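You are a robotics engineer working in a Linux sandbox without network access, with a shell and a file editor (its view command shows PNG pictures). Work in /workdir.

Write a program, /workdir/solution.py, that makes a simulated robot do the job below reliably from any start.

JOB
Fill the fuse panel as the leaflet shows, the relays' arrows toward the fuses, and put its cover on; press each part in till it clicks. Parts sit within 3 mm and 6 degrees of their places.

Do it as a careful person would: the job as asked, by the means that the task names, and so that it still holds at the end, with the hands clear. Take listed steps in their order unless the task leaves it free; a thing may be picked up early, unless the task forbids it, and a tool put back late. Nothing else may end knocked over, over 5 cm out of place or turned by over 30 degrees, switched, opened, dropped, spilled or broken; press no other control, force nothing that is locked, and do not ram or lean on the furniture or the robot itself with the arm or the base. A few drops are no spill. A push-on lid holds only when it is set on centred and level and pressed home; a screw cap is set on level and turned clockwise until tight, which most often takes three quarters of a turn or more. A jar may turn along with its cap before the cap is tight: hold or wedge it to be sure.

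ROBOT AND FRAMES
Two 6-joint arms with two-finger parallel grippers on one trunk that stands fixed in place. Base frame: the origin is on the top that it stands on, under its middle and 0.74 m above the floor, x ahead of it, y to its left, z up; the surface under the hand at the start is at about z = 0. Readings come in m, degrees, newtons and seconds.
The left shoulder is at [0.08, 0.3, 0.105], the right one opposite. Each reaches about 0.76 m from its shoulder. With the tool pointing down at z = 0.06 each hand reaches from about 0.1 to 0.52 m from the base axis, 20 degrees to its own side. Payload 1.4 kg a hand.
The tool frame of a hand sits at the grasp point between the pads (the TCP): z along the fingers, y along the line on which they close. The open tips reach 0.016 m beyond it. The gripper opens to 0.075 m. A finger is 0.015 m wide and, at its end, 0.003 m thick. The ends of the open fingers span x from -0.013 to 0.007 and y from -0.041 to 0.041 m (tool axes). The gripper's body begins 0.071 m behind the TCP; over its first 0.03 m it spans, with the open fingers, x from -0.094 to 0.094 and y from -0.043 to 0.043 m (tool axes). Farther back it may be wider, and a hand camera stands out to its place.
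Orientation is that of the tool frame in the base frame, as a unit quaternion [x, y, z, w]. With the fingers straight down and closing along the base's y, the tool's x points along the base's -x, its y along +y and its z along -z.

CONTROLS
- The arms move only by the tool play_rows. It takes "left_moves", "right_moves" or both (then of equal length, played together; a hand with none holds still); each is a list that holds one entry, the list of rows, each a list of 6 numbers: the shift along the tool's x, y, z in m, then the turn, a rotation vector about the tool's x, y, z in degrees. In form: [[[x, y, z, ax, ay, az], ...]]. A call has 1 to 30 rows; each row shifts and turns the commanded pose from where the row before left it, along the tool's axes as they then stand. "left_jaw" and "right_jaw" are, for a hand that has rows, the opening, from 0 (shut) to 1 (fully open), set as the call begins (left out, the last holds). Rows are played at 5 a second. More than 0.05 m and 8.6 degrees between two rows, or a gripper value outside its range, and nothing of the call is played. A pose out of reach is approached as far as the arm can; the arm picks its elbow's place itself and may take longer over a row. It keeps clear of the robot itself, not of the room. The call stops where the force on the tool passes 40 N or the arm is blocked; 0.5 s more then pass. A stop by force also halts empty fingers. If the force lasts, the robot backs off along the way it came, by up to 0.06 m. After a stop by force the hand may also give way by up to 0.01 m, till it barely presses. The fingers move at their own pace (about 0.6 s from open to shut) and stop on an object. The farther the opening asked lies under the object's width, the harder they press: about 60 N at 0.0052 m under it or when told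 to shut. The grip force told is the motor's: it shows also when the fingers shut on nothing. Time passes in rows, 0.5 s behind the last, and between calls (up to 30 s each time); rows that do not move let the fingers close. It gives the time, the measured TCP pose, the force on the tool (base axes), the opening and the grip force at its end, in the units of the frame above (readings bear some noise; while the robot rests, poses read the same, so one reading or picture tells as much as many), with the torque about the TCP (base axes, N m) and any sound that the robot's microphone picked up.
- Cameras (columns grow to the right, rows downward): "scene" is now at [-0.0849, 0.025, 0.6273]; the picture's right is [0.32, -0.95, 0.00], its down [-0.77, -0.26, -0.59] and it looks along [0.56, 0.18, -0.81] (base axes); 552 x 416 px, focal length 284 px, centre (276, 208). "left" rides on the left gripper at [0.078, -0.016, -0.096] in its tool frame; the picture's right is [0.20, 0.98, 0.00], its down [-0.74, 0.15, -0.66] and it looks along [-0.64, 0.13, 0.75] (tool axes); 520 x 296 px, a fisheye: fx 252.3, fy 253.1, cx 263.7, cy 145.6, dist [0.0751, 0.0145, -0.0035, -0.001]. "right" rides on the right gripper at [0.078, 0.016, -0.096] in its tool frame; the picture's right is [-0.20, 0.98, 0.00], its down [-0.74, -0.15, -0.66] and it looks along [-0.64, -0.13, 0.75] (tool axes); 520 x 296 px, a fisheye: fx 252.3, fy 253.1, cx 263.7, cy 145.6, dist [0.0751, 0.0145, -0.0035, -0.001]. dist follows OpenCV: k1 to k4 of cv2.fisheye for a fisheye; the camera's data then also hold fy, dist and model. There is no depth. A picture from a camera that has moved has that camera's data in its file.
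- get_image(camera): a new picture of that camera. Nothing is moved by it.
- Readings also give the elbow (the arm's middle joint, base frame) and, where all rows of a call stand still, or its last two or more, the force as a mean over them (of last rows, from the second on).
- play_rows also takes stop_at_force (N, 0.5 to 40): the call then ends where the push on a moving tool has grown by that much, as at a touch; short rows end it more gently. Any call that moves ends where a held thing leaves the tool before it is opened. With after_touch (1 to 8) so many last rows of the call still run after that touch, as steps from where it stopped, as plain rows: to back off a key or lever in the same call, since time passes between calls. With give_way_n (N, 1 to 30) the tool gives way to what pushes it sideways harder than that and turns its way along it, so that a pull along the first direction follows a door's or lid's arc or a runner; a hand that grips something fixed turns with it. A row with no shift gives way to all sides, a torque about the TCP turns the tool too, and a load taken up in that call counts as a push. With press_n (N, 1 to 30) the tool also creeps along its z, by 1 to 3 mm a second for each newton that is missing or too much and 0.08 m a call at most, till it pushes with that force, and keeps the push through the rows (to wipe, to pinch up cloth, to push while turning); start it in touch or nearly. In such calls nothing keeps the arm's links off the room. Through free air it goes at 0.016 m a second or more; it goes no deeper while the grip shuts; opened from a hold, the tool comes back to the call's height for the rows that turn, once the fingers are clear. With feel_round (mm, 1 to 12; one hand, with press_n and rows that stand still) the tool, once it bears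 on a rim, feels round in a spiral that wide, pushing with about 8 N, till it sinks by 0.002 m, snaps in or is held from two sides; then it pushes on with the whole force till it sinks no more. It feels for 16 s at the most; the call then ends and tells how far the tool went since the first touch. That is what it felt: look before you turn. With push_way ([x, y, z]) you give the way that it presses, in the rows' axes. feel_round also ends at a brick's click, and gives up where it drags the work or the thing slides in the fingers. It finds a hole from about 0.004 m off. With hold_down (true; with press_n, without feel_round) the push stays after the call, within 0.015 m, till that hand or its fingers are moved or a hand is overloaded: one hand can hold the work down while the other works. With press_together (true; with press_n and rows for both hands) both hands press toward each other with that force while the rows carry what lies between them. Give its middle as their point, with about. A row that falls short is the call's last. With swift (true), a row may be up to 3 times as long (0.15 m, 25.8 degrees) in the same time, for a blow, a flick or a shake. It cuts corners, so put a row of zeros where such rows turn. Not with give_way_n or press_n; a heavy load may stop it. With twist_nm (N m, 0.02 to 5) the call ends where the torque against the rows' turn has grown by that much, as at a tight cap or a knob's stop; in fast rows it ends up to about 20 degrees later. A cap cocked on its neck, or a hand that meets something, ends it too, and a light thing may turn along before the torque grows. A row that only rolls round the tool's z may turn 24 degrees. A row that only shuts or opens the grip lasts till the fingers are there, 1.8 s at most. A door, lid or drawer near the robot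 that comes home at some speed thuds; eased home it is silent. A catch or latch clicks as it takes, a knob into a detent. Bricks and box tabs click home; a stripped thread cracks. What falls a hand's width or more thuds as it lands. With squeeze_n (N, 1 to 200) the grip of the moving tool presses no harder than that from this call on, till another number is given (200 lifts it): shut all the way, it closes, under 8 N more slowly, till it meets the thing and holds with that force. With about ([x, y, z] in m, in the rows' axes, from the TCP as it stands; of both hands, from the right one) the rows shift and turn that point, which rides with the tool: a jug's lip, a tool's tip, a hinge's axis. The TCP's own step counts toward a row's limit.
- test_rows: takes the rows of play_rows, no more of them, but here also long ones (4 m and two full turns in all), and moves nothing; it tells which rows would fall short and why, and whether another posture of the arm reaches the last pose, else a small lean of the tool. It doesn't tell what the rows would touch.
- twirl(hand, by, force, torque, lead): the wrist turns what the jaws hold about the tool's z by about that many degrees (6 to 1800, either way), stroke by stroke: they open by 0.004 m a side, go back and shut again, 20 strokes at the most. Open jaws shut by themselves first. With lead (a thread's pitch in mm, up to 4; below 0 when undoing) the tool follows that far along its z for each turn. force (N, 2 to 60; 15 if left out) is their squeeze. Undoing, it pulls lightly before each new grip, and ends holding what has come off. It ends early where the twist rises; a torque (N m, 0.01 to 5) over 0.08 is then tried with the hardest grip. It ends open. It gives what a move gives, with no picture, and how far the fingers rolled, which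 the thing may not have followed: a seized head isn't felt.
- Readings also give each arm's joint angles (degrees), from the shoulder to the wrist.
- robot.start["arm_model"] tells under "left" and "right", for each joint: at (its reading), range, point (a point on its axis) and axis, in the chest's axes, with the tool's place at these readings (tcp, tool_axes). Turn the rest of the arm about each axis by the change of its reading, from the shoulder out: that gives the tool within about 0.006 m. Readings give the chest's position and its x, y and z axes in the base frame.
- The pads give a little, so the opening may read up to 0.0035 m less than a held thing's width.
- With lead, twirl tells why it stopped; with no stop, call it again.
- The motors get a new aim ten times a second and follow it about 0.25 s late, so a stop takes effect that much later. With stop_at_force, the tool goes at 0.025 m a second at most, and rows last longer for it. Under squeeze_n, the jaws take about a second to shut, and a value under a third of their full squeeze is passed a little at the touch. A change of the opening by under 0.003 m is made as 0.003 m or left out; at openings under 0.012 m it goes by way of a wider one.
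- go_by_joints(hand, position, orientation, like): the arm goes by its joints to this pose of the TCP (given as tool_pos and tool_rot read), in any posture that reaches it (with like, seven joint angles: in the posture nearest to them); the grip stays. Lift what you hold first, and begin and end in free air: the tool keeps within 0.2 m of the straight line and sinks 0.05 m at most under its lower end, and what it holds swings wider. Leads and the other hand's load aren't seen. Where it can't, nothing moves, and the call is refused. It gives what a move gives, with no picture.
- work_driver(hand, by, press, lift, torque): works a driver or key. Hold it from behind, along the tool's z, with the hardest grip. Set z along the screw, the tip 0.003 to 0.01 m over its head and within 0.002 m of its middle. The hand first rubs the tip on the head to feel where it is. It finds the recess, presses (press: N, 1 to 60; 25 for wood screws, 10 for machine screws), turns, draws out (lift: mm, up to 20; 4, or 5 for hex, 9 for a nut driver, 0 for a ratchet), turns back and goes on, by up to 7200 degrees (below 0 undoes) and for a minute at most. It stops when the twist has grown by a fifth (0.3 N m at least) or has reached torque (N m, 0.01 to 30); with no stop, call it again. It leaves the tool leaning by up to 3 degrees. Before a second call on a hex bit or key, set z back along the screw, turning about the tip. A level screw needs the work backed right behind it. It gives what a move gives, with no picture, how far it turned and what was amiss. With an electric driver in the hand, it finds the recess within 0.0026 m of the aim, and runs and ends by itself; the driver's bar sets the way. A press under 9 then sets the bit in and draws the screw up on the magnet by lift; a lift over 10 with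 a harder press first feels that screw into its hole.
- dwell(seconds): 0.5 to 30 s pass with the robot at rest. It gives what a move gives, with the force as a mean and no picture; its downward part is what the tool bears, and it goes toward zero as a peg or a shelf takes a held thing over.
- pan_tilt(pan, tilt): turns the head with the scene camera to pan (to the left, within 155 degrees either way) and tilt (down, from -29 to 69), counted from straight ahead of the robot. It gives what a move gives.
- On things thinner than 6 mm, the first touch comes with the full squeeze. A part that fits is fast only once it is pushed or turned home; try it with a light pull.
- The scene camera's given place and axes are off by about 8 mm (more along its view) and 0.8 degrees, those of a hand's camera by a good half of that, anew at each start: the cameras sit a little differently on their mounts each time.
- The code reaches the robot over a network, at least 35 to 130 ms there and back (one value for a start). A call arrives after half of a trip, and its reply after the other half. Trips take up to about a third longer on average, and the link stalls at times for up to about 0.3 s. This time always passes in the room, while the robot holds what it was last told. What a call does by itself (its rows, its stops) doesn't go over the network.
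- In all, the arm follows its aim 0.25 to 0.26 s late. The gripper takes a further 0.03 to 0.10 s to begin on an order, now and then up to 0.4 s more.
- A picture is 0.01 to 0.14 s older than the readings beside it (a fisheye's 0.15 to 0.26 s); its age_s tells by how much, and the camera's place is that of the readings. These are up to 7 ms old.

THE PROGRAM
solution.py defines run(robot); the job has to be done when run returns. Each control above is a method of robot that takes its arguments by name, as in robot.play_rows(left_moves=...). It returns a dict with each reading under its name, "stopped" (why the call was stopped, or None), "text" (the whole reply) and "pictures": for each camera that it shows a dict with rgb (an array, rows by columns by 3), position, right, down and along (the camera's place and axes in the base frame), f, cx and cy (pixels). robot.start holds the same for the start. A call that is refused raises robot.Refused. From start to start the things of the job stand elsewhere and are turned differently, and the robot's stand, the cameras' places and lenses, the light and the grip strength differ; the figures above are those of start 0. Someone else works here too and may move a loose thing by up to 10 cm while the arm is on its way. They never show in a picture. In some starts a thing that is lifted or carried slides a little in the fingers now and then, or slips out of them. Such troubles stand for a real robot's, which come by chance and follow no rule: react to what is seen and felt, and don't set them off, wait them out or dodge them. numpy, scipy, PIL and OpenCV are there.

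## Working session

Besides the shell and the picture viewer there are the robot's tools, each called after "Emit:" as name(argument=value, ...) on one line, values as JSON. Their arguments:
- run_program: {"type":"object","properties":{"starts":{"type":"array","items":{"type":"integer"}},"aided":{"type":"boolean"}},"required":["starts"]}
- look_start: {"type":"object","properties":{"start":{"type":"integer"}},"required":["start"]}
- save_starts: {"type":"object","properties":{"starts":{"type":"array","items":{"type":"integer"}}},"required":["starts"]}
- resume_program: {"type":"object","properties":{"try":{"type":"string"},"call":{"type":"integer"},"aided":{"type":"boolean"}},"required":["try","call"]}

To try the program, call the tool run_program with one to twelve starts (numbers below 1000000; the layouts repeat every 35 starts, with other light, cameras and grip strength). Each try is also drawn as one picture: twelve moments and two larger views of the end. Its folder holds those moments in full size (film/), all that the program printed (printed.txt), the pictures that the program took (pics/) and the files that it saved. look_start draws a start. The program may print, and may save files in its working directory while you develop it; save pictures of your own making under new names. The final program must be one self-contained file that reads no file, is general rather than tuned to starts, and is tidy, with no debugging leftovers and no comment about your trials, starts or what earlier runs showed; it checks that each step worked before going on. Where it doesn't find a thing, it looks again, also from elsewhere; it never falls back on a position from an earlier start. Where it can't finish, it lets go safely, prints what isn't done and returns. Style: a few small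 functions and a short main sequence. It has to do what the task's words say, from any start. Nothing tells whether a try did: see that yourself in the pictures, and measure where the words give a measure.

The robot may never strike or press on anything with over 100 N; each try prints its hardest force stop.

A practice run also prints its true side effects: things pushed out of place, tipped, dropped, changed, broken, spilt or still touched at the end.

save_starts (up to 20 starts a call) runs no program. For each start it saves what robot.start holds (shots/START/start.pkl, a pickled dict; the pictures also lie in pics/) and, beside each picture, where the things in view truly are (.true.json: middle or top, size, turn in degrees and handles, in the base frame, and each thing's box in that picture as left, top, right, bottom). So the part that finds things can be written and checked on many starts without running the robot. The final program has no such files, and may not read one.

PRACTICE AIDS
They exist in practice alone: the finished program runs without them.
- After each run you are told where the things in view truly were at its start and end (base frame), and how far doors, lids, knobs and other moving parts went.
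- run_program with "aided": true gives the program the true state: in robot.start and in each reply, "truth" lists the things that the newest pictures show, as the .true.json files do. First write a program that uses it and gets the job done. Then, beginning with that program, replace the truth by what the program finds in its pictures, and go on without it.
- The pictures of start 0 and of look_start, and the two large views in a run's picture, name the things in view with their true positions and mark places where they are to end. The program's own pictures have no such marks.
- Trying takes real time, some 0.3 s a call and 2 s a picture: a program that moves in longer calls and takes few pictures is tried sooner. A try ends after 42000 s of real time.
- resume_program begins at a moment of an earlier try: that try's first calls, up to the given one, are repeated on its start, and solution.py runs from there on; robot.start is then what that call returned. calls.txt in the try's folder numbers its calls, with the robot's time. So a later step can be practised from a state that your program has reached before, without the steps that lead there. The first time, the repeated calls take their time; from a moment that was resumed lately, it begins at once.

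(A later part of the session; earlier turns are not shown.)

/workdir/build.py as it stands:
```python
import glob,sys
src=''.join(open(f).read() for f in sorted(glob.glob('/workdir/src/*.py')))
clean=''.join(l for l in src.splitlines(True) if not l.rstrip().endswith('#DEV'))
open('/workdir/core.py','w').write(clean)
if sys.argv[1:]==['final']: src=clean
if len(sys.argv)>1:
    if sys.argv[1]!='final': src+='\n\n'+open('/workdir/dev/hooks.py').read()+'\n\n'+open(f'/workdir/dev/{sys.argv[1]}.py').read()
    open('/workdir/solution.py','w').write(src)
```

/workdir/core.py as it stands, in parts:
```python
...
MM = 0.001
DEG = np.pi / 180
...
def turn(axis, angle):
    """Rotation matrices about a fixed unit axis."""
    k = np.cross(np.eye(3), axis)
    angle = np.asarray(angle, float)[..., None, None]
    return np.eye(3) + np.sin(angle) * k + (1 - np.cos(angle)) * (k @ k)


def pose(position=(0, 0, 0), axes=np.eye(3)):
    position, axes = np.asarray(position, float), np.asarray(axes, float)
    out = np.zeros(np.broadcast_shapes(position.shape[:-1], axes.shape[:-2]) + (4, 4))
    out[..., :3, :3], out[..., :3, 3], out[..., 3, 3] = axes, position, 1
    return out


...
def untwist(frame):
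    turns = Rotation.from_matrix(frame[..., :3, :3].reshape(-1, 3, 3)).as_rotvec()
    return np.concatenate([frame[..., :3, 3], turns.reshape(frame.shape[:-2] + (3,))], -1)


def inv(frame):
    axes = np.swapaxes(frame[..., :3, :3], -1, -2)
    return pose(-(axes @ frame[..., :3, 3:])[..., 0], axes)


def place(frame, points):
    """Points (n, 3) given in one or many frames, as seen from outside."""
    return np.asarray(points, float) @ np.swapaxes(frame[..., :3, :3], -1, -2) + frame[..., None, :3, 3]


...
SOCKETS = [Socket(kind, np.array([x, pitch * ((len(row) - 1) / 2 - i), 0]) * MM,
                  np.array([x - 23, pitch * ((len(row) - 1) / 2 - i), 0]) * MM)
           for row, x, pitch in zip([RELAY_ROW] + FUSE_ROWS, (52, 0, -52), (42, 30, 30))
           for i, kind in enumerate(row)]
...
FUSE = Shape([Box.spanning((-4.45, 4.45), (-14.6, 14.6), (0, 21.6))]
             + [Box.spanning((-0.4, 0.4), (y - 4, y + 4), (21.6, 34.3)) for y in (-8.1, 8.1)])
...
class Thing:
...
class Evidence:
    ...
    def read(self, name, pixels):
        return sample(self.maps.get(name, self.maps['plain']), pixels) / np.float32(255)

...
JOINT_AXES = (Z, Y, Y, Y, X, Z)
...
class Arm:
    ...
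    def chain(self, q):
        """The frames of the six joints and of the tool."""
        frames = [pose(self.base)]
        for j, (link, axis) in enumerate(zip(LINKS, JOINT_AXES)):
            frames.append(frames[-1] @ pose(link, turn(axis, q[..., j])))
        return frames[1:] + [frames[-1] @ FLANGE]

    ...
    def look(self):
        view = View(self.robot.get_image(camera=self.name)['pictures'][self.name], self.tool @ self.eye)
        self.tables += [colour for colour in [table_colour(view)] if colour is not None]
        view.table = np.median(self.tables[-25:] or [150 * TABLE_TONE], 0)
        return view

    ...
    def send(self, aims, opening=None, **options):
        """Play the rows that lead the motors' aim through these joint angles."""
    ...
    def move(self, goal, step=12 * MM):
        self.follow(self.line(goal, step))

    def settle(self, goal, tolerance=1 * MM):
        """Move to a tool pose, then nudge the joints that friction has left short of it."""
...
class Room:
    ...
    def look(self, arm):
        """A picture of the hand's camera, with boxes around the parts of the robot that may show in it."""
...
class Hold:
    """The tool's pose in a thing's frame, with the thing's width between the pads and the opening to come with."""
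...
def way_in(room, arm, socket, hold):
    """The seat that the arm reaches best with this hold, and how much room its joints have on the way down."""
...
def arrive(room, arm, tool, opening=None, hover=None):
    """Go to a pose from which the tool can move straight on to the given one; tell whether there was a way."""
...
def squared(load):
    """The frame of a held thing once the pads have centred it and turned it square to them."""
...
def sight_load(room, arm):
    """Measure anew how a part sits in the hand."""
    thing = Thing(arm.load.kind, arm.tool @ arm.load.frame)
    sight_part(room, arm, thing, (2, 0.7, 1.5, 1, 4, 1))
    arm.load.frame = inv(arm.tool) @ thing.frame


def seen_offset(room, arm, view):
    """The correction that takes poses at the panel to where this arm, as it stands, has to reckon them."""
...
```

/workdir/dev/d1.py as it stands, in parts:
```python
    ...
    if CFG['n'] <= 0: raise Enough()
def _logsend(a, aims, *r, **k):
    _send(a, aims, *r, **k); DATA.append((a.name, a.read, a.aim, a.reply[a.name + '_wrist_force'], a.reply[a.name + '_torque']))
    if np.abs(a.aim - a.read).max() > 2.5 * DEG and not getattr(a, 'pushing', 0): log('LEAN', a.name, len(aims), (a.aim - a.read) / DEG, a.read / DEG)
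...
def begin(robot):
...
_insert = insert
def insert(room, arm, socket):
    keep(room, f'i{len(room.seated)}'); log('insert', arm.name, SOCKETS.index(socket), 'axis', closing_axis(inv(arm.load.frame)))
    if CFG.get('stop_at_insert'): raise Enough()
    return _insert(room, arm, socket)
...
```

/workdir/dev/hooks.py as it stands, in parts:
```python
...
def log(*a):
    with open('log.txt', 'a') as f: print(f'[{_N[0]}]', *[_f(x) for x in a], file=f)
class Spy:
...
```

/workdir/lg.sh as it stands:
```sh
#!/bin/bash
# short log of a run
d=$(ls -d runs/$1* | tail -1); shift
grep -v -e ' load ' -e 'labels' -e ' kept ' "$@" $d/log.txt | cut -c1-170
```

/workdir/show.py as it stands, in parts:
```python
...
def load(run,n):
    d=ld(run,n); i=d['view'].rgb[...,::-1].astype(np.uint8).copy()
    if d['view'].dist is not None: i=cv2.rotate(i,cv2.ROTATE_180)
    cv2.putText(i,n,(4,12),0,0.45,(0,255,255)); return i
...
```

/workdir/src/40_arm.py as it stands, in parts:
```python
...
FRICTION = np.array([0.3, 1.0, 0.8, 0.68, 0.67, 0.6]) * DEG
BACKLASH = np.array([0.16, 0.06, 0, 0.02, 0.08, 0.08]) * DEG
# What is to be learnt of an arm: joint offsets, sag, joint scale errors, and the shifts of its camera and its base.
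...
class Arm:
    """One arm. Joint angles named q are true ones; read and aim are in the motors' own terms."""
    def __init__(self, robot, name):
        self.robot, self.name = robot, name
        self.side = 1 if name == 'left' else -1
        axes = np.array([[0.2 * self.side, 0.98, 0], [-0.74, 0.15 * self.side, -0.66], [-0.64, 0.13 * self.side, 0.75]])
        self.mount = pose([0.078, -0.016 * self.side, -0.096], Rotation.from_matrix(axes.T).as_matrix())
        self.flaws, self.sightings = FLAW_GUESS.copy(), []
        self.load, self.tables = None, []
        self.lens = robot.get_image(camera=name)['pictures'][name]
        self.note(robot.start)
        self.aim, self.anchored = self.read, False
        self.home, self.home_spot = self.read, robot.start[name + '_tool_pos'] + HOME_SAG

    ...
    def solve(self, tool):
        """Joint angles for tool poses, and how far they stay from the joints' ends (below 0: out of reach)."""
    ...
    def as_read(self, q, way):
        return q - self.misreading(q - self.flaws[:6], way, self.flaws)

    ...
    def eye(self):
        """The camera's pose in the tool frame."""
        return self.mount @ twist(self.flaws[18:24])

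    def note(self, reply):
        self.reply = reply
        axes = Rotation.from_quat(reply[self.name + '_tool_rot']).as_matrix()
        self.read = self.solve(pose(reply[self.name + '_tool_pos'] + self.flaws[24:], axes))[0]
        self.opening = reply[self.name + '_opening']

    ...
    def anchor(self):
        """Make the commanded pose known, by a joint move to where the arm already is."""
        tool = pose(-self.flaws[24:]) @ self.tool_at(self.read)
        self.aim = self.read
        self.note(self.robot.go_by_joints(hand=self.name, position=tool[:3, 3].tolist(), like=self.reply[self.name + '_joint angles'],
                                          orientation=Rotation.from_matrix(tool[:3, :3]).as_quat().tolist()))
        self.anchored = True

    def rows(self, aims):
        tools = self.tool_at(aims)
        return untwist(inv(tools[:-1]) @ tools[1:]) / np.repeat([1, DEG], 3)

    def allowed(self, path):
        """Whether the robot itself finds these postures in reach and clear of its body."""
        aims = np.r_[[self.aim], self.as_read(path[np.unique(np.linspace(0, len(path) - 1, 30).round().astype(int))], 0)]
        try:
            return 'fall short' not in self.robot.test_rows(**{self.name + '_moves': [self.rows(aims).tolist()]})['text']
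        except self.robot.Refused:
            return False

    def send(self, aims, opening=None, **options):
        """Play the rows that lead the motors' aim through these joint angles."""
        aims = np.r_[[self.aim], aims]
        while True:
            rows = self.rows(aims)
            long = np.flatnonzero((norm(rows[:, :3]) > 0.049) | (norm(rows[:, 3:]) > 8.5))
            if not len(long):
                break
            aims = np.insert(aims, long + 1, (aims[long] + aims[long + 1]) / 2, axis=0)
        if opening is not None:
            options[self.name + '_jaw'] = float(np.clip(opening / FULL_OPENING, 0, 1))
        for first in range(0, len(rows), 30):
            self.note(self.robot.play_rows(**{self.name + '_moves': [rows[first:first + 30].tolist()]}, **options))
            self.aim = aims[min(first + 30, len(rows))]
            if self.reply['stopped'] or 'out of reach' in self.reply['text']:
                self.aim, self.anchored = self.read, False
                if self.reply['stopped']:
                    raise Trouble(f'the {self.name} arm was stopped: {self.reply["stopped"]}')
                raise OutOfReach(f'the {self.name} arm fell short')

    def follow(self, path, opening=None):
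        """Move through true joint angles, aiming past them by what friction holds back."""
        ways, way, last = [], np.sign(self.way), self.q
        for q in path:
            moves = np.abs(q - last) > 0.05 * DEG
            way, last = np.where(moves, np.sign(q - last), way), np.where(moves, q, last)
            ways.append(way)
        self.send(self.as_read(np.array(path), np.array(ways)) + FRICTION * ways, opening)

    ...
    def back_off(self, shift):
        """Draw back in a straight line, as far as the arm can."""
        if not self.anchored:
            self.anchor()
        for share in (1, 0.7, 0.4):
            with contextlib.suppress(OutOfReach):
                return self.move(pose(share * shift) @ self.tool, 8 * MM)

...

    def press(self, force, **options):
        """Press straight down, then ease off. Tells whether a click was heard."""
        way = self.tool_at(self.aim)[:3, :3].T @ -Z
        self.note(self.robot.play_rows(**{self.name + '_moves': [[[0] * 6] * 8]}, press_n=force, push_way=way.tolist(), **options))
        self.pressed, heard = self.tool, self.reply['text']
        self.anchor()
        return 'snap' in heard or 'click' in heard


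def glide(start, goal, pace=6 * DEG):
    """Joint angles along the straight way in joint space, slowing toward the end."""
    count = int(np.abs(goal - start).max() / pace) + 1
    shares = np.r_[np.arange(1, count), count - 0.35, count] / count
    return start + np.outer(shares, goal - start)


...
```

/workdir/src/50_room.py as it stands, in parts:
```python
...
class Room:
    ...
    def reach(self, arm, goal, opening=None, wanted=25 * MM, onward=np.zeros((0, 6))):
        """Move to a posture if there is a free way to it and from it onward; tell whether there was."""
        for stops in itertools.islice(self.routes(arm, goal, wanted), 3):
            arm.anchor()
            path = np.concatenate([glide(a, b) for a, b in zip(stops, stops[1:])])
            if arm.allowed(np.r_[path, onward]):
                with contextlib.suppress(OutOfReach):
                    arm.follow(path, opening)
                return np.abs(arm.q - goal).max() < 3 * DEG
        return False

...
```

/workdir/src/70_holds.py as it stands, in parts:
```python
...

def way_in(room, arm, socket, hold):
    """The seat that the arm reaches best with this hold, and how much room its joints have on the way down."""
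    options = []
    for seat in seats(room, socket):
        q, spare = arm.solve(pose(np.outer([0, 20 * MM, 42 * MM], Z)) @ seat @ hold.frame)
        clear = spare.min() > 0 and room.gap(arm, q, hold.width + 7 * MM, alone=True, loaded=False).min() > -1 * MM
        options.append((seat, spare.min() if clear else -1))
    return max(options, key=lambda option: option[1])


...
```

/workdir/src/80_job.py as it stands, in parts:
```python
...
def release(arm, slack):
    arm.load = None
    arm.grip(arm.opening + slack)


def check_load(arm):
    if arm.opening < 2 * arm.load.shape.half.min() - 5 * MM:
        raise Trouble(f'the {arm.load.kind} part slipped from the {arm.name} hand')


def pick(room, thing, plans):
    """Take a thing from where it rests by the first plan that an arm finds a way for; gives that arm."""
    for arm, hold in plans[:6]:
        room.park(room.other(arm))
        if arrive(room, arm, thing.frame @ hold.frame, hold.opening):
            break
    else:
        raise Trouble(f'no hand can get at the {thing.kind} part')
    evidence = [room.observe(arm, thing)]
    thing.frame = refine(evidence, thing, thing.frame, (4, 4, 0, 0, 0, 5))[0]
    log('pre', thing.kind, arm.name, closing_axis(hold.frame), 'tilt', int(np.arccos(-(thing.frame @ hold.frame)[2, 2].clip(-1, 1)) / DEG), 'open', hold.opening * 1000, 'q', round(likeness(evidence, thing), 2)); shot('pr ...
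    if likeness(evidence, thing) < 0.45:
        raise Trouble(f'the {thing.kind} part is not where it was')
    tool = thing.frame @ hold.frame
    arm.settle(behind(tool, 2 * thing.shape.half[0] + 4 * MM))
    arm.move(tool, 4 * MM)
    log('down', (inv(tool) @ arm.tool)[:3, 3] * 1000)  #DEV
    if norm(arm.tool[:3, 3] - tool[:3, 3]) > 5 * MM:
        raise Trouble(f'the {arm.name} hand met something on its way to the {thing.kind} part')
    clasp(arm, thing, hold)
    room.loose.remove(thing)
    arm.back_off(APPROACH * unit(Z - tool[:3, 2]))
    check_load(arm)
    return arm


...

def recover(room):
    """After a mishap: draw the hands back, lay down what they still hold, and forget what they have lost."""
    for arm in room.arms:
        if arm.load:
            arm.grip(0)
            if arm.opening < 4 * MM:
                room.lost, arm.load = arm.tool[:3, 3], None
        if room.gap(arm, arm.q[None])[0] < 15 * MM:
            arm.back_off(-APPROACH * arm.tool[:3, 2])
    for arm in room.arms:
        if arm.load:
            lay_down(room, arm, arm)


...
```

View /workdir/v/a.png

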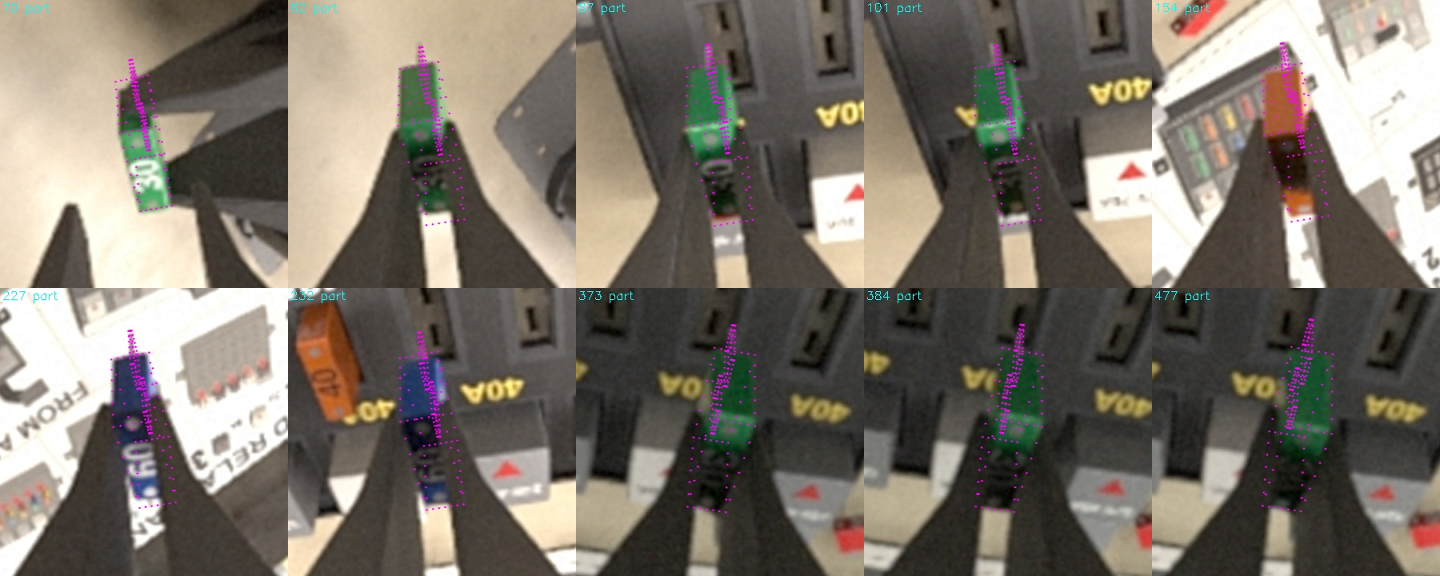

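```bash
cd /workdir; cat > dev/e10.py <<'E'
exec(open('/workdir/dev/d1.py').read())
K = np.array([80, 80, 80, 10, 10, 10.])
def torques(arm, q, spot, force):
    fr = arm.chain(q)
    return np.array([np.cross(spot - fr[j][:3, 3], force) @ (fr[j][:3, :3] @ ax) for j, ax in enumerate(JOINT_AXES)])
def run(robot):
    robot = Spy(robot); room = begin(robot); arm = room.arms[1]; socket = SOCKETS[5]; arm.pushing = 1
    U = np.repeat([MM, DEG], 3); tip = pose(34.3 * MM * Z)
    arm.load.frame = squared(arm.load)
    hold = Hold(inv(arm.load.frame), arm.opening, arm.opening); seat, spare = way_in(room, arm, socket, hold)
    arrive(room, arm, seat @ hold.frame, hover=pose(42 * MM * Z) @ seat @ hold.frame)
    def true(): return inv(seen_offset(room, arm, room.look(arm))) @ arm.tool
    def rel(tool): return untwist(inv(seat @ tip) @ tool @ arm.load.frame @ tip) / U
    def report(*a): log(*a, 'read', rel(inv(offset) @ arm.tool), 'true', rel(true()), 'F', np.array(arm.reply['right_wrist_force']), 'lean', (arm.aim - arm.read) / DEG)
    def push(F, base):
        lean = torques(arm, arm.q, (arm.tool @ arm.load.frame @ tip)[:3, 3], -F * Z) / K
        arm.send(np.r_[np.linspace(arm.aim, base + lean, 5)[1:], [base + lean] * 3])
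    goal = pose(9 * MM * Y) @ seat @ hold.frame
    arm.move(pose(22 * MM * Z) @ goal); offset = seen_offset(room, arm, room.look(arm)); arm.settle(pose(21 * MM * Z) @ offset @ goal); report('above top')
    arm.move(pose(17 * MM * Z) @ offset @ goal, 3 * MM); report('on top'); base = arm.aim
    for F in (5, 10, 20, 28): push(F, base); report('push', F)
    push(0, base); report('eased'); arm.move(pose(25 * MM * Z) @ offset @ goal)
    for side in (-2.5, -1.5, -0.7, 0, 0.7, 1.5, 2.5):
        goal = seat @ pose(side * MM * X) @ hold.frame
        arm.move(pose(22 * MM * Z) @ offset @ goal); offset = seen_offset(room, arm, room.look(arm)); arm.settle(pose(16 * MM * Z) @ offset @ goal, 0.5 * MM); report('side', side)
        arm.move(pose(6 * MM * Z) @ offset @ goal, 2 * MM); report('   down')
        arm.move(pose(22 * MM * Z) @ offset @ goal, 5 * MM)
    goal = seat @ hold.frame; arm.settle(pose(16 * MM * Z) @ offset @ goal, 0.5 * MM); arm.move(pose(6 * MM * Z) @ offset @ goal, 2 * MM); report('in'); base = arm.aim
    for F in (5, 10, 15, 20, 25, 30):
        push(F, base); heard = 'snap' in arm.reply['text']; report('push', F)
        if heard: break
E
python3 build.py e10
```

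```text
(no output)
```

Emit:
resume_program(try="030_start3", call=1198)

```text
start 3: the program ran to its end; ended at 2408 s after 123 calls; force stops 0; side effects: fp fuse1 is still touched; picture: runs/031_start3/film.png
truly, at the start (base frame, m): fifty amp fuse middle [0.477, 0.153, 0.005], turned 30.0 degrees; thirty amp fuse middle [0.545, 0.377, 0.005], turned -72.0 degrees; twenty amp fuse middle [0.427, 0.284, 0.005], turned -90.0 degrees; sixty amp fuse middle [0.47, 0.373, 0.005], turned 84.0 degrees; forty amp fuse middle [0.234, 0.184, 0.005], turned -134.0 degrees; thirty amp fuse middle [0.367, 0.133, 0.005], turned -170.0 degrees; sixty amp fuse middle [0.184, -0.088, 0.005], turned -21.0 degrees; fifty amp fuse middle [0.391, 0.455, 0.005], turned 164.0 degrees; twenty amp fuse middle [0.455, 0.21, 0.005], turned 88.0 degrees; forty amp fuse middle [0.202, 0.021, 0.005], turned -86.0 degrees; thirty amp fuse middle [0.115, 0.018, 0.005], turned -164.0 degrees; grey relay middle [0.159, -0.207, 0.014], turned -145.0 degrees; white relay middle [0.117, -0.045, 0.014], turned 45.0 degrees; grey relay middle [0.395, -0.384, 0.014], turned -80.0 degrees; grey relay middle [0.439, -0.142, 0.014], turned 155.0 degrees; white relay middle [0.299, -0.462, 0.014], turned -13.0 degrees
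truly, at the end (base frame, m): fifty amp fuse middle [0.334, 0.076, 0.051], turned 90.0 degrees; thirty amp fuse middle [0.545, 0.377, 0.005], turned -72.0 degrees; twenty amp fuse middle [0.427, 0.284, 0.005], turned -90.0 degrees; sixty amp fuse middle [0.47, 0.373, 0.005], turned 84.0 degrees; forty amp fuse middle [0.234, 0.184, 0.005], turned -134.0 degrees; thirty amp fuse middle [0.331, 0.045, 0.039], turned -90.0 degrees; twenty amp fuse middle [0.183, 0.41, 0.005], turned 25.0 degrees; sixty amp fuse middle [0.331, -0.015, 0.039], turned 90.0 degrees; fifty amp fuse middle [0.391, 0.455, 0.005], turned 164.0 degrees; twenty amp fuse middle [0.455, 0.21, 0.005], turned 88.0 degrees; forty amp fuse middle [0.331, -0.045, 0.039], turned 90.0 degrees; thirty amp fuse middle [0.331, -0.075, 0.039], turned 90.0 degrees; grey relay middle [0.382, -0.084, 0.042], turned -89.0 degrees; white relay middle [0.382, -0.042, 0.042], turned -90.0 degrees; grey relay middle [0.383, 0.0, 0.042], turned -92.0 degrees; grey relay middle [0.383, 0.084, 0.042], turned -90.0 degrees
```

```bash
cd /workdir; ./lg.sh 031
```

```text
[14] above top read [-11.1 -0.7 -21.5 0.2 -0.4 0.4] true [-11.7 -0.0 -21.0 0.2 -0.4 0.5] F [-0.1 0.8 2.3] lean [-0.4 1.1 1.2 -1.5 -0.3 -0.6]
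[16] on top read [-13.1 -2.1 -21.6 0.8 -1.1 0.2] true [-14.2 -1.6 -21.1 0.7 -1.2 0.2] F [3.1 5.7 3.4] lean [-0.4 -0.5 0.8 0.1 0.8 0.9]
[18] push 5 read [-13.1 -1.5 -21.2 0.4 -1.5 0.1] true [-14.2 -1.6 -21.1 0.5 -1.5 0.1] F [0.4 3.6 8.3] lean [-0.2 1.3 1.3 1.4 0.7 0.7]
[20] push 10 read [-13.1 -0.6 -20.0 0.2 -1.3 -0.0] true [-14.1 -1.6 -21.0 0.5 -1.5 0.1] F [-1.1 -1.3 8.9] lean [-0.2 2.7 2.4 2.2 0.9 0.7]
[22] push 20 read [-12.0 1.3 -17.7 -0.3 -1.1 -0.1] true [-14.0 -1.6 -20.9 0.4 -1.5 0.2] F [-1.6 1.6 19.6] lean [-0.2 5.8 4.1 3.9 1.5 0.8]
[24] push 28 read [-10.5 3.3 -14.4 -0.6 -0.7 -0.1] true [-13.9 -1.6 -20.8 0.4 -1.5 0.2] F [-0.5 0.4 25.5] lean [-0.3 8.2 5.1 5.0 1.9 0.8]
[26] eased read [-12.6 -2.0 -21.8 0.5 -1.5 0.1] true [-13.8 -1.5 -21.0 0.4 -1.5 0.1] F [0.8 2.7 3.1] lean [-0.2 -0.1 0.3 0.5 0.3 0.6]
[35] side -2.5 read [2.5 0.5 -17.1 0.3 1.0 0.0] true [4.6 0.3 -15.7 0.1 1.2 0.1] F [-4.4 -6.7 -2.3] lean [-0.4 1.4 -1.5 0.9 -0.4 -0.4]
[37]    down read [1.7 0.6 -15.5 0.3 0.5 -0.0] true [4.6 0.2 -14.9 0.2 0.8 0.2] F [1.8 3.3 11.0] lean [-0.3 1.6 1.9 -2.7 1.2 -0.7]
[46] side -1.5 read [-1.9 2.1 -15.6 -0.3 -0.0 -0.2] true [-1.8 2.2 -15.6 -0.3 0.1 -0.1] F [1.2 3.1 -0.1] lean [-0.3 -1.0 -0.9 0.5 0.4 -0.5]
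[48]    down read [-1.4 2.6 -14.1 0.0 -0.5 -0.2] true [-1.9 2.2 -14.8 0.1 -0.5 -0.1] F [2.1 5.9 6.5] lean [-0.5 -0.1 1.1 -1.5 -0.9 -0.5]
[57] side -0.7 read [0.7 0.7 -17.3 -0.0 0.3 0.0] true [0.4 0.5 -17.3 -0.0 0.4 0.0] F [-3.9 -5.2 -2.2] lean [-0.5 1.0 -0.6 0.4 -0.6 -0.5]
[59]    down read [0.4 2.1 -7.4 -0.4 0.3 -0.1] true [0.4 2.2 -7.4 -0.5 0.4 -0.0] F [1.4 3.8 8.8] lean [-0.4 0.9 1.3 -1.6 0.5 -0.6]
[68] side 0 read [-0.9 -1.4 -24.8 0.7 -0.5 0.0] true [-0.5 -2.1 -26.0 0.9 -0.6 -0.0] F [0.1 0.1 0.9] lean [-0.3 0.9 1.0 -0.7 0.7 0.6]
[70]    down read [0.1 1.2 -13.3 0.2 -0.2 -0.2] true [0.6 0.3 -14.9 0.3 -0.3 -0.2] F [1.3 2.7 6.8] lean [-0.4 1.6 1.4 -1.6 0.7 0.5]
[79] side 0.7 read [0.2 0.2 -15.5 -0.0 -0.1 -0.0] true [0.1 0.2 -15.4 -0.0 -0.1 -0.2] F [-1.7 -0.2 1.3] lean [-0.3 1.0 0.7 -1.0 -0.7 0.6]
[81]    down read [-0.1 0.4 -14.6 0.2 -0.4 -0.1] true [0.1 0.2 -14.9 0.3 -0.4 -0.2] F [1.3 3.8 9.7] lean [-0.4 1.5 1.9 -1.8 -0.7 0.6]
[90] side 1.5 read [1.3 0.4 -15.6 0.1 0.0 -0.1] true [1.1 0.2 -15.5 0.1 0.0 -0.1] F [-2.4 -4.1 -1.2] lean [-0.4 1.0 -1.0 0.8 -0.6 0.6]
[92]    down read [0.5 2.2 -8.1 -0.3 -0.2 -0.2] true [0.5 2.1 -8.4 -0.4 -0.1 -0.2] F [0.5 2.3 5.1] lean [-0.4 1.1 1.1 -1.1 0.3 0.6]
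[101] side 2.5 read [3.9 2.2 -14.6 -0.2 0.3 -0.1] true [4.1 1.5 -16.0 -0.2 0.2 -0.0] F [0.1 0.2 1.9] lean [-0.4 1.1 0.2 -0.5 -0.7 -0.6]
[103]    down read [3.4 1.9 -13.2 -0.1 0.1 -0.1] true [4.1 1.5 -14.9 -0.1 0.1 -0.0] F [0.5 4.4 10.0] lean [-0.4 1.3 1.9 -2.2 -0.7 -0.6]
[111] in read [-1.4 0.6 -13.3 0.4 -0.6 -0.3] true [-1.0 0.3 -14.9 0.4 -0.7 -0.3] F [1.9 6.1 4.8] lean [-0.5 -0.2 1.0 -0.9 0.7 0.4]
[113] push 5 read [-1.6 1.1 -13.2 0.6 -1.1 -0.4] true [-1.1 0.3 -14.9 0.6 -1.1 -0.3] F [1.0 2.1 7.9] lean [-0.4 1.9 0.9 0.8 0.9 0.4]
[115] push 10 read [-1.6 2.1 -11.7 0.2 -1.0 -0.5] true [-1.1 0.3 -14.8 0.5 -1.1 -0.3] F [-1.4 -0.6 9.3] lean [-0.4 3.2 2.1 1.7 1.1 0.4]
[117] push 15 read [-1.6 2.9 -10.8 0.1 -1.0 -0.5] true [-1.1 0.3 -14.8 0.6 -1.1 -0.3] F [-1.8 -2.2 15.0] lean [-0.5 4.8 2.8 2.6 1.4 0.5]
[119] push 20 read [-0.6 3.7 -9.6 -0.1 -0.8 -0.4] true [-1.0 0.2 -14.8 0.6 -1.1 -0.3] F [-2.9 -1.9 17.5] lean [-0.5 6.3 3.6 3.4 1.8 0.6]
[121] push 25 read [0.7 5.2 -6.9 -0.4 -0.5 -0.6] true [-1.0 0.2 -14.7 0.6 -1.1 -0.3] F [-0.9 -0.6 22.8] lean [-0.5 7.9 4.0 4.2 2.1 0.4]
[123] push 30 read [1.3 6.4 -1.9 -1.0 0.2 -0.6] true [2.2 -0.3 -7.0 -1.6 0.1 -0.4] F [-1.8 -0.2 25.3] lean [-0.5 8.5 5.4 4.3 2.3 0.4]
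```

```bash
cd /workdir; python3 - <<'E'
def sub(f,a,b,n=1):
    s=open(f).read(); assert s.count(a)>=1,(f,a); open(f,'w').write(s.replace(a,b) if n==0 else s.replace(a,b,n))
sub('src/40_arm.py',"BACKLASH = ","STIFFNESS = np.array([80, 80, 80, 10, 10, 10])\nBACKLASH = ")
sub('src/40_arm.py','''    def follow(self, path, opening=None):
        """Move through true joint angles, aiming past them by what friction holds back."""
''','''    def yielding(self, q, point, force):
        """How far the soft joints have to be aimed past a posture for a point of the tool to exert a force."""
        frames = self.chain(q)
        spot = place(frames[-1], [point])[..., 0, :]
        return np.stack([(np.cross(spot - frame[..., :3, 3], force) * (frame[..., :3, :3] @ axis)).sum(-1)
                         for frame, axis in zip(frames, JOINT_AXES)], -1) / STIFFNESS

    def follow(self, path, opening=None, extra=0):
        """Move through true joint angles, aiming past them by what friction holds back."""
''')
sub('src/40_arm.py',"np.array(ways)) + FRICTION * ways, opening)","np.array(ways)) + FRICTION * ways + extra, opening)")
E
cat > dev/e11.py <<'E'
exec(open('/workdir/dev/d1.py').read())
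def run(robot):
    robot = Spy(robot); room = begin(robot); arm = room.arms[1]; socket = SOCKETS[5]; arm.pushing = 1
    U = np.repeat([MM, DEG], 3); tip = pose(34.3 * MM * Z)
    arm.load.frame = squared(arm.load) @ pose(np.array([-0.45, -2.1, 2.2]) * MM); good = arm.load.frame
    hold = Hold(inv(arm.load.frame), arm.opening, arm.opening); seat, spare = way_in(room, arm, socket, hold)
    arrive(room, arm, seat @ hold.frame, hover=pose(42 * MM * Z) @ seat @ hold.frame)
    for i in range(2): sight_load(room, arm); log('sighted err', untwist(inv(good @ tip) @ arm.load.frame @ tip) / U)
    arm.load.frame = good; point = (good @ tip)[:3, 3]
    def true(): return inv(seen_offset(room, arm, room.look(arm))) @ arm.tool
    def rel(tool): return untwist(inv(seat @ tip) @ tool @ arm.load.frame @ tip) / U
    def report(*a):
        r = rel(true()); log(*a, 'true', r[:3], 'F', np.array(arm.reply['right_wrist_force'])); return r
    offset = np.eye(4)
    for dx, dy in ((2, 0), (0, 2.5), (-2, -2.5), (1.5, -2), (-1.5, 2.5), (0, 0)):
        part = seat @ pose([dx * MM, dy * MM, 0])
        at = lambda z, x=0, y=0: offset @ part @ pose(np.stack(np.broadcast_arrays(x, y, z), -1) * MM) @ hold.frame
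        arm.move(at(-30)); arm.move(at(-22), 3 * MM); offset = seen_offset(room, arm, room.look(arm)); arm.move(at(-16), 2 * MM); report('=== off', dx, dy)
        q = arm.solve(at(np.linspace(-15, -11, 5)))[0]; arm.follow(q, extra=arm.yielding(q, point, np.outer([0, 0, 1, 2, 3], -Z))); r = report('  touch')
        for y0, y1 in ((0, 0), (0, 3), (3, -3)):
            if r[2] > -10: break
            ph = np.arange(1, 29) / 28; s = np.sin(ph * 4 * np.pi); q = arm.solve(at(-11, 2.5 * s, y0 + (y1 - y0) * np.minimum(2 * ph, 1)))[0]
            arm.follow(q, extra=arm.yielding(q, point, -3 * Z + np.outer(2.5 * s, seat[:3, 0]))); r = report('  raster', y1)
        if (dx, dy) == (0, 0): break
        arm.move(at(-22), 4 * MM)
    if r[2] > -10:
        tool = true(); tool = offset @ tool
        for F in (3, 6, 10, 14, 18, 22, 26, 30):
            q = arm.solve(pose(np.outer([-3] * 5, MM * Z)) @ tool)[0]; arm.follow(q, extra=arm.yielding(q, point, -F * Z)); heard = 'snap' in arm.reply['text']; report('push', F)
            if heard: break
E
python3 build.py e11
```

```text
(no output)
```

Emit:
resume_program(try="030_start3", call=1198)

```text
start 3: the program ran to its end; ended at 2389 s after 82 calls; force stops 0; side effects: fp fuse1 is still touched; picture: runs/032_start3/film.png
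truly, at the start (base frame, m): fifty amp fuse middle [0.477, 0.153, 0.005], turned 30.0 degrees; thirty amp fuse middle [0.545, 0.377, 0.005], turned -72.0 degrees; twenty amp fuse middle [0.427, 0.284, 0.005], turned -90.0 degrees; sixty amp fuse middle [0.47, 0.373, 0.005], turned 84.0 degrees; forty amp fuse middle [0.234, 0.184, 0.005], turned -134.0 degrees; thirty amp fuse middle [0.367, 0.133, 0.005], turned -170.0 degrees; sixty amp fuse middle [0.184, -0.088, 0.005], turned -21.0 degrees; fifty amp fuse middle [0.391, 0.455, 0.005], turned 164.0 degrees; twenty amp fuse middle [0.455, 0.21, 0.005], turned 88.0 degrees; forty amp fuse middle [0.202, 0.021, 0.005], turned -86.0 degrees; thirty amp fuse middle [0.115, 0.018, 0.005], turned -164.0 degrees; grey relay middle [0.159, -0.207, 0.014], turned -145.0 degrees; white relay middle [0.117, -0.045, 0.014], turned 45.0 degrees; grey relay middle [0.395, -0.384, 0.014], turned -80.0 degrees; grey relay middle [0.439, -0.142, 0.014], turned 155.0 degrees; white relay middle [0.299, -0.462, 0.014], turned -13.0 degrees
truly, at the end (base frame, m): fifty amp fuse middle [0.331, 0.075, 0.038], turned 90.0 degrees; thirty amp fuse middle [0.545, 0.377, 0.005], turned -72.0 degrees; twenty amp fuse middle [0.427, 0.284, 0.005], turned -90.0 degrees; sixty amp fuse middle [0.47, 0.373, 0.005], turned 84.0 degrees; forty amp fuse middle [0.234, 0.184, 0.005], turned -134.0 degrees; thirty amp fuse middle [0.331, 0.045, 0.039], turned -90.0 degrees; twenty amp fuse middle [0.183, 0.41, 0.005], turned 25.0 degrees; sixty amp fuse middle [0.331, -0.015, 0.039], turned 90.0 degrees; fifty amp fuse middle [0.391, 0.455, 0.005], turned 164.0 degrees; twenty amp fuse middle [0.455, 0.21, 0.005], turned 88.0 degrees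; forty amp fuse middle [0.331, -0.045, 0.039], turned 90.0 degrees; thirty amp fuse middle [0.331, -0.075, 0.039], turned 90.0 degrees; grey relay middle [0.382, -0.084, 0.042], turned -89.0 degrees; white relay middle [0.382, -0.042, 0.042], turned -90.0 degrees; grey relay middle [0.383, 0.0, 0.042], turned -92.0 degrees; grey relay middle [0.383, 0.084, 0.042], turned -90.0 degrees
```

```bash
cd /workdir; ./lg.sh 032
```

```text
[7] sighted err [-0.5 -0.4 -0.4 -1.1 -0.7 0.2]
[8] sighted err [-0.7 -0.2 -0.4 -1.5 -0.9 0.4]
[13] === off 2 0 true [3.1 0.9 -13.6] F [2.9 6.9 2.0]
[15]   touch true [2.3 0.9 -12.8] F [2.9 6.0 6.2]
[17]   raster 0 true [0.0 0.4 -6.5] F [2.7 6.0 3.6]
[23] === off 0 2.5 true [1.4 2.4 -16.5] F [0.2 -1.2 1.9]
[25]   touch true [1.1 3.8 -12.6] F [2.7 6.7 6.6]
[27]   raster 0 true [-0.1 1.7 -7.2] F [1.5 4.2 2.3]
[33] === off -2 -2.5 true [-0.9 -1.7 -14.7] F [4.3 5.3 1.2]
[35]   touch true [-1.1 -1.7 -12.8] F [2.6 4.1 5.1]
[37]   raster 0 true [-1.9 -1.7 -12.8] F [2.2 5.9 5.9]
[39]   raster 3 true [0.3 0.2 -6.5] F [0.5 4.8 3.6]
[45] === off 1.5 -2 true [2.4 -1.5 -12.8] F [5.3 6.0 2.9]
[47]   touch true [2.2 -1.7 -12.8] F [3.4 5.5 6.7]
[49]   raster 0 true [-0.2 0.3 -7.0] F [0.5 2.4 1.1]
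[55] === off -1.5 2.5 true [0.7 1.7 -14.4] F [0.7 0.4 2.9]
[57]   touch true [-0.1 1.4 -9.3] F [0.4 -0.5 4.8]
[63] === off 0 0 true [2.6 -0.1 -12.7] F [4.2 6.5 2.8]
[65]   touch true [1.8 -0.6 -12.8] F [3.5 5.4 6.0]
[67]   raster 0 true [-0.2 0.1 -8.1] F [1.1 3.2 3.4]
[70] push 3 true [-0.1 0.1 -6.3] F [1.9 5.1 4.9]
[72] push 6 true [-0.1 0.1 -5.2] F [-0.4 1.5 8.3]
[74] push 10 true [-0.1 0.1 -4.6] F [2.2 5.1 11.1]
[76] push 14 true [0.1 0.3 -4.5] F [-4.0 -3.3 11.5]
[78] push 18 true [0.1 0.4 -4.2] F [-0.1 2.7 16.3]
[80] push 22 true [0.3 0.7 -4.1] F [-3.8 -2.5 19.0]
[81] TEXT play_rows  heard: snap
[82] push 26 true [0.3 0.8 0.5] F [-1.5 1.4 19.5]
```

```bash
cd /workdir; python3 - <<'E'
def sub(f,a,b,n=1):
    s=open(f).read(); assert s.count(a)>=1,(f,a); open(f,'w').write(s.replace(a,b) if n==0 else s.replace(a,b,n))
s=open('src/40_arm.py').read()
a=s.index('    def press(self'); b=s.index('def glide')
s=s[:a]+'''    def lean(self, tools, point, forces):
        """Pass through tool poses while a point of the tool exerts these forces. Tells whether a click was heard."""
        q = self.solve(tools)[0] + np.zeros((len(forces), 1))
        self.heard = ''
        self.follow(q, extra=self.yielding(q, point, forces))
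        return 'snap' in self.heard or 'click' in self.heard


'''+s[b:]
s=s.replace("        self.reply = reply\n","        self.reply, self.heard = reply, self.heard + reply['text']\n")
s=s.replace("        self.load, self.tables = None, []\n","        self.load, self.tables, self.heard = None, [], ''\n")
a=s.index('    def allowed(self'); b=s.index('    def send(self')
s=s[:a]+'''    def objection(self, path):
        """What the robot itself says against these postures, such as meeting its body; empty if nothing."""
        aims = np.r_[[self.aim], self.as_read(path[np.unique(np.linspace(0, len(path) - 1, 30).round().astype(int))], 0)]
        try:
            text = self.robot.test_rows(**{self.name + '_moves': [self.rows(aims).tolist()]})['text']
        except self.robot.Refused as refusal:
            return f'refused: {refusal}'
        return text if 'fall short' in text else ''

'''+s[b:]
open('src/40_arm.py','w').write(s)
sub('src/50_room.py',"""            if arm.allowed(np.r_[path, onward]):
                with contextlib.suppress(OutOfReach):
                    arm.follow(path, opening)
                return np.abs(arm.q - goal).max() < 3 * DEG
""","""            objection = arm.objection(np.r_[path, onward])
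            if not objection:
                with contextlib.suppress(OutOfReach):
                    arm.follow(path, opening)
                return np.abs(arm.q - goal).max() < 3 * DEG
            if 'no clear posture' in objection:
                break
""")
s=open('src/80_job.py').read()
a=s.index('def insert('); b=s.index('def recover(')
s=s[:a]+'''def seen_miss(room, arm, seat):
    """How far the end of the held thing is from its seat, in the seat's axes, and the arm's offset."""
    offset, end = seen_offset(room, arm, room.look(arm)), pose(arm.load.shape.length * Z)
    return (inv(offset @ seat @ end) @ arm.tool @ arm.load.frame @ end)[:3, 3], offset


def engage(room, arm, seat):
    """Rub the blades lightly over the pocket's floor till they drop into their slits. Gives the tool pose for the seat, or None."""
    shape, grip = arm.load.shape, inv(arm.load.frame)
    floor, tip = 2 * shape.half[2] - shape.length, place(arm.load.frame, [shape.length * Z])[0]
    arm.move(seat @ pose((floor - 12 * MM) * Z) @ grip, 4 * MM)
    miss, offset = seen_miss(room, arm, seat)
    arm.settle(offset @ seat @ pose((floor - 9 * MM) * Z) @ grip)
    arm.move(offset @ seat @ pose(floor * Z) @ grip, 2 * MM)
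    phase = np.arange(1, 29) / 28
    stroke, across = np.sin(4 * np.pi * phase.clip(0, 0.875) / 0.875), (X, Y) if shape is FUSE else (Y, X)
    centre, drift = np.zeros(3), 0
    for reach in (0, 0, 2.5, -2.5, 2.5):
        shifts = centre + np.outer(2.5 * stroke, across[0]) * MM + np.outer(drift + (reach - drift) * phase, across[1]) * MM
        forces = np.outer(2.5 * stroke, across[0]) + np.outer(np.where(phase > 0.88, 6, 3), Z)
        arm.lean(offset @ seat @ pose(shifts + (floor + 1.5 * MM) * Z) @ grip, tip, forces @ seat[:3, :3].T)
        miss, _ = seen_miss(room, arm, seat)
        log('rub', reach, miss * 1000)  #DEV
        if miss[2] > floor + 3.5 * MM:
            return offset @ seat @ pose(miss * [1, 1, 0]) @ grip
        centre, drift = centre - 0.7 * miss * (across[0] + across[1] * (reach == 0)), reach
    return None


def press(arm, home, point, forces):
    """Push a point of the tool straight down, harder and harder, until it clicks; then ease off."""
    rocking = 1.5 * turn(Z, np.arange(8) * 60 * DEG) @ X * (np.arange(8) < 6)[:, None]
    for before, force in zip((6,) + forces, forces):
        clicked = arm.lean(home, point, rocking - np.outer(np.interp(range(8), (0, 3), (before, force)), Z))
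        if clicked:
            break
    log('pressed', clicked, force, 'F', arm.reply[arm.name + '_wrist_force'][2], arm.robot.t)  #DEV
    arm.lean(home, point, np.outer((force / 2, 0, 0), -Z))
    arm.anchor()
    return clicked


def insert(room, arm, socket):
    """Set the held part into its socket and press it till it clicks; tell whether it is home."""
    sight_load(room, arm)
    hold = Hold(inv(arm.load.frame), arm.opening, arm.opening)
    seat, spare = way_in(room, arm, socket, hold, 2.5 * MM)
    if spare < 0 or not arrive(room, arm, seat @ hold.frame, hover=pose(42 * MM * Z) @ seat @ hold.frame):
        log('no way in', spare)  #DEV
        return False
    for _ in range(3):
        check_load(arm)
        sight_load(room, arm)
        home = engage(room, arm, seat)
        if home is not None and press(arm, home, place(arm.load.frame, [arm.load.shape.length * Z])[0], (12, 18, 23, 27, 31)):
            log('home', seen_miss(room, arm, seat)[0] * 1000)  #DEV
            room.seated[socket] = Thing(socket.kind, seat)
            release(arm, 9 * MM)
            arm.back_off(0.035 * Z)
            return True
        log('stuck', seen_miss(room, arm, seat)[0] * 1000)  #DEV
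        arm.move(pose(42 * MM * Z) @ seat @ inv(arm.load.frame), 6 * MM)
        arm.anchor()
    return False


'''+s[b:]
s=s.replace("for arm, hold in plans[:6]:","for arm, hold in plans[:15]:")
open('src/80_job.py','w').write(s)
sub('src/70_holds.py',"def way_in(room, arm, socket, hold):","def way_in(room, arm, socket, hold, graze=1 * MM):")
sub('src/70_holds.py',"loaded=False).min() > -1 * MM","loaded=False).min() > -graze")
sub('dev/d1.py',"def _logsend(a, aims, *r, **k):","""_lean = Arm.lean
def _quiet(a, *r):
    a.pushing = 1
    try: return _lean(a, *r)
    finally: a.pushing = 0
Arm.lean = _quiet
def _logsend(a, aims, *r, **k):""")
E
echo '{"n":17,"tries":8}' > dev/cfg.json; python3 build.py d1
```

```text
(no output)
```

Emit:
resume_program(try="029_start3", call=1158)

```text
start 3: the program ran to its end; ended at 4138 s after 1124 calls; force stops 0; side effects: none; picture: runs/033_start3/film.png
truly, at the start (base frame, m): fifty amp fuse middle [0.477, 0.153, 0.005], turned 30.0 degrees; thirty amp fuse middle [0.545, 0.377, 0.005], turned -72.0 degrees; twenty amp fuse middle [0.427, 0.284, 0.005], turned -90.0 degrees; sixty amp fuse middle [0.47, 0.373, 0.005], turned 84.0 degrees; forty amp fuse middle [0.234, 0.184, 0.005], turned -134.0 degrees; thirty amp fuse middle [0.367, 0.133, 0.005], turned -170.0 degrees; sixty amp fuse middle [0.184, -0.088, 0.005], turned -21.0 degrees; fifty amp fuse middle [0.391, 0.455, 0.005], turned 164.0 degrees; twenty amp fuse middle [0.455, 0.21, 0.005], turned 88.0 degrees; forty amp fuse middle [0.202, 0.021, 0.005], turned -86.0 degrees; thirty amp fuse middle [0.115, 0.018, 0.005], turned -164.0 degrees; grey relay middle [0.159, -0.207, 0.014], turned -145.0 degrees; white relay middle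 [0.117, -0.045, 0.014], turned 45.0 degrees; grey relay middle [0.395, -0.384, 0.014], turned -80.0 degrees; grey relay middle [0.439, -0.142, 0.014], turned 155.0 degrees; white relay middle [0.299, -0.462, 0.014], turned -13.0 degrees
truly, at the end (base frame, m): fifty amp fuse middle [0.331, 0.075, 0.039], turned 90.0 degrees; thirty amp fuse middle [0.279, -0.075, 0.039], turned 90.0 degrees; twenty amp fuse middle [0.279, -0.015, 0.039], turned 90.0 degrees; sixty amp fuse middle [0.279, 0.045, 0.039], turned -90.0 degrees; forty amp fuse middle [0.279, -0.045, 0.039], turned 90.0 degrees; thirty amp fuse middle [0.331, 0.045, 0.039], turned -90.0 degrees; twenty amp fuse middle [0.279, 0.075, 0.039], turned 90.0 degrees; sixty amp fuse middle [0.331, -0.015, 0.039], turned 90.0 degrees; fifty amp fuse middle [0.279, 0.015, 0.039], turned -90.0 degrees; twenty amp fuse middle [0.331, 0.015, 0.038], turned 90.0 degrees; forty amp fuse middle [0.331, -0.045, 0.039], turned 90.0 degrees; thirty amp fuse middle [0.331, -0.075, 0.039], turned 90.0 degrees; grey relay middle [0.382, -0.084, 0.042], turned -89.0 degrees; white relay middle [0.382, -0.042, 0.042], turned -90.0 degrees; grey relay middle [0.383, 0.0, 0.042], turned -92.0 degrees; grey relay middle [0.383, 0.084, 0.042], turned -90.0 degrees
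```

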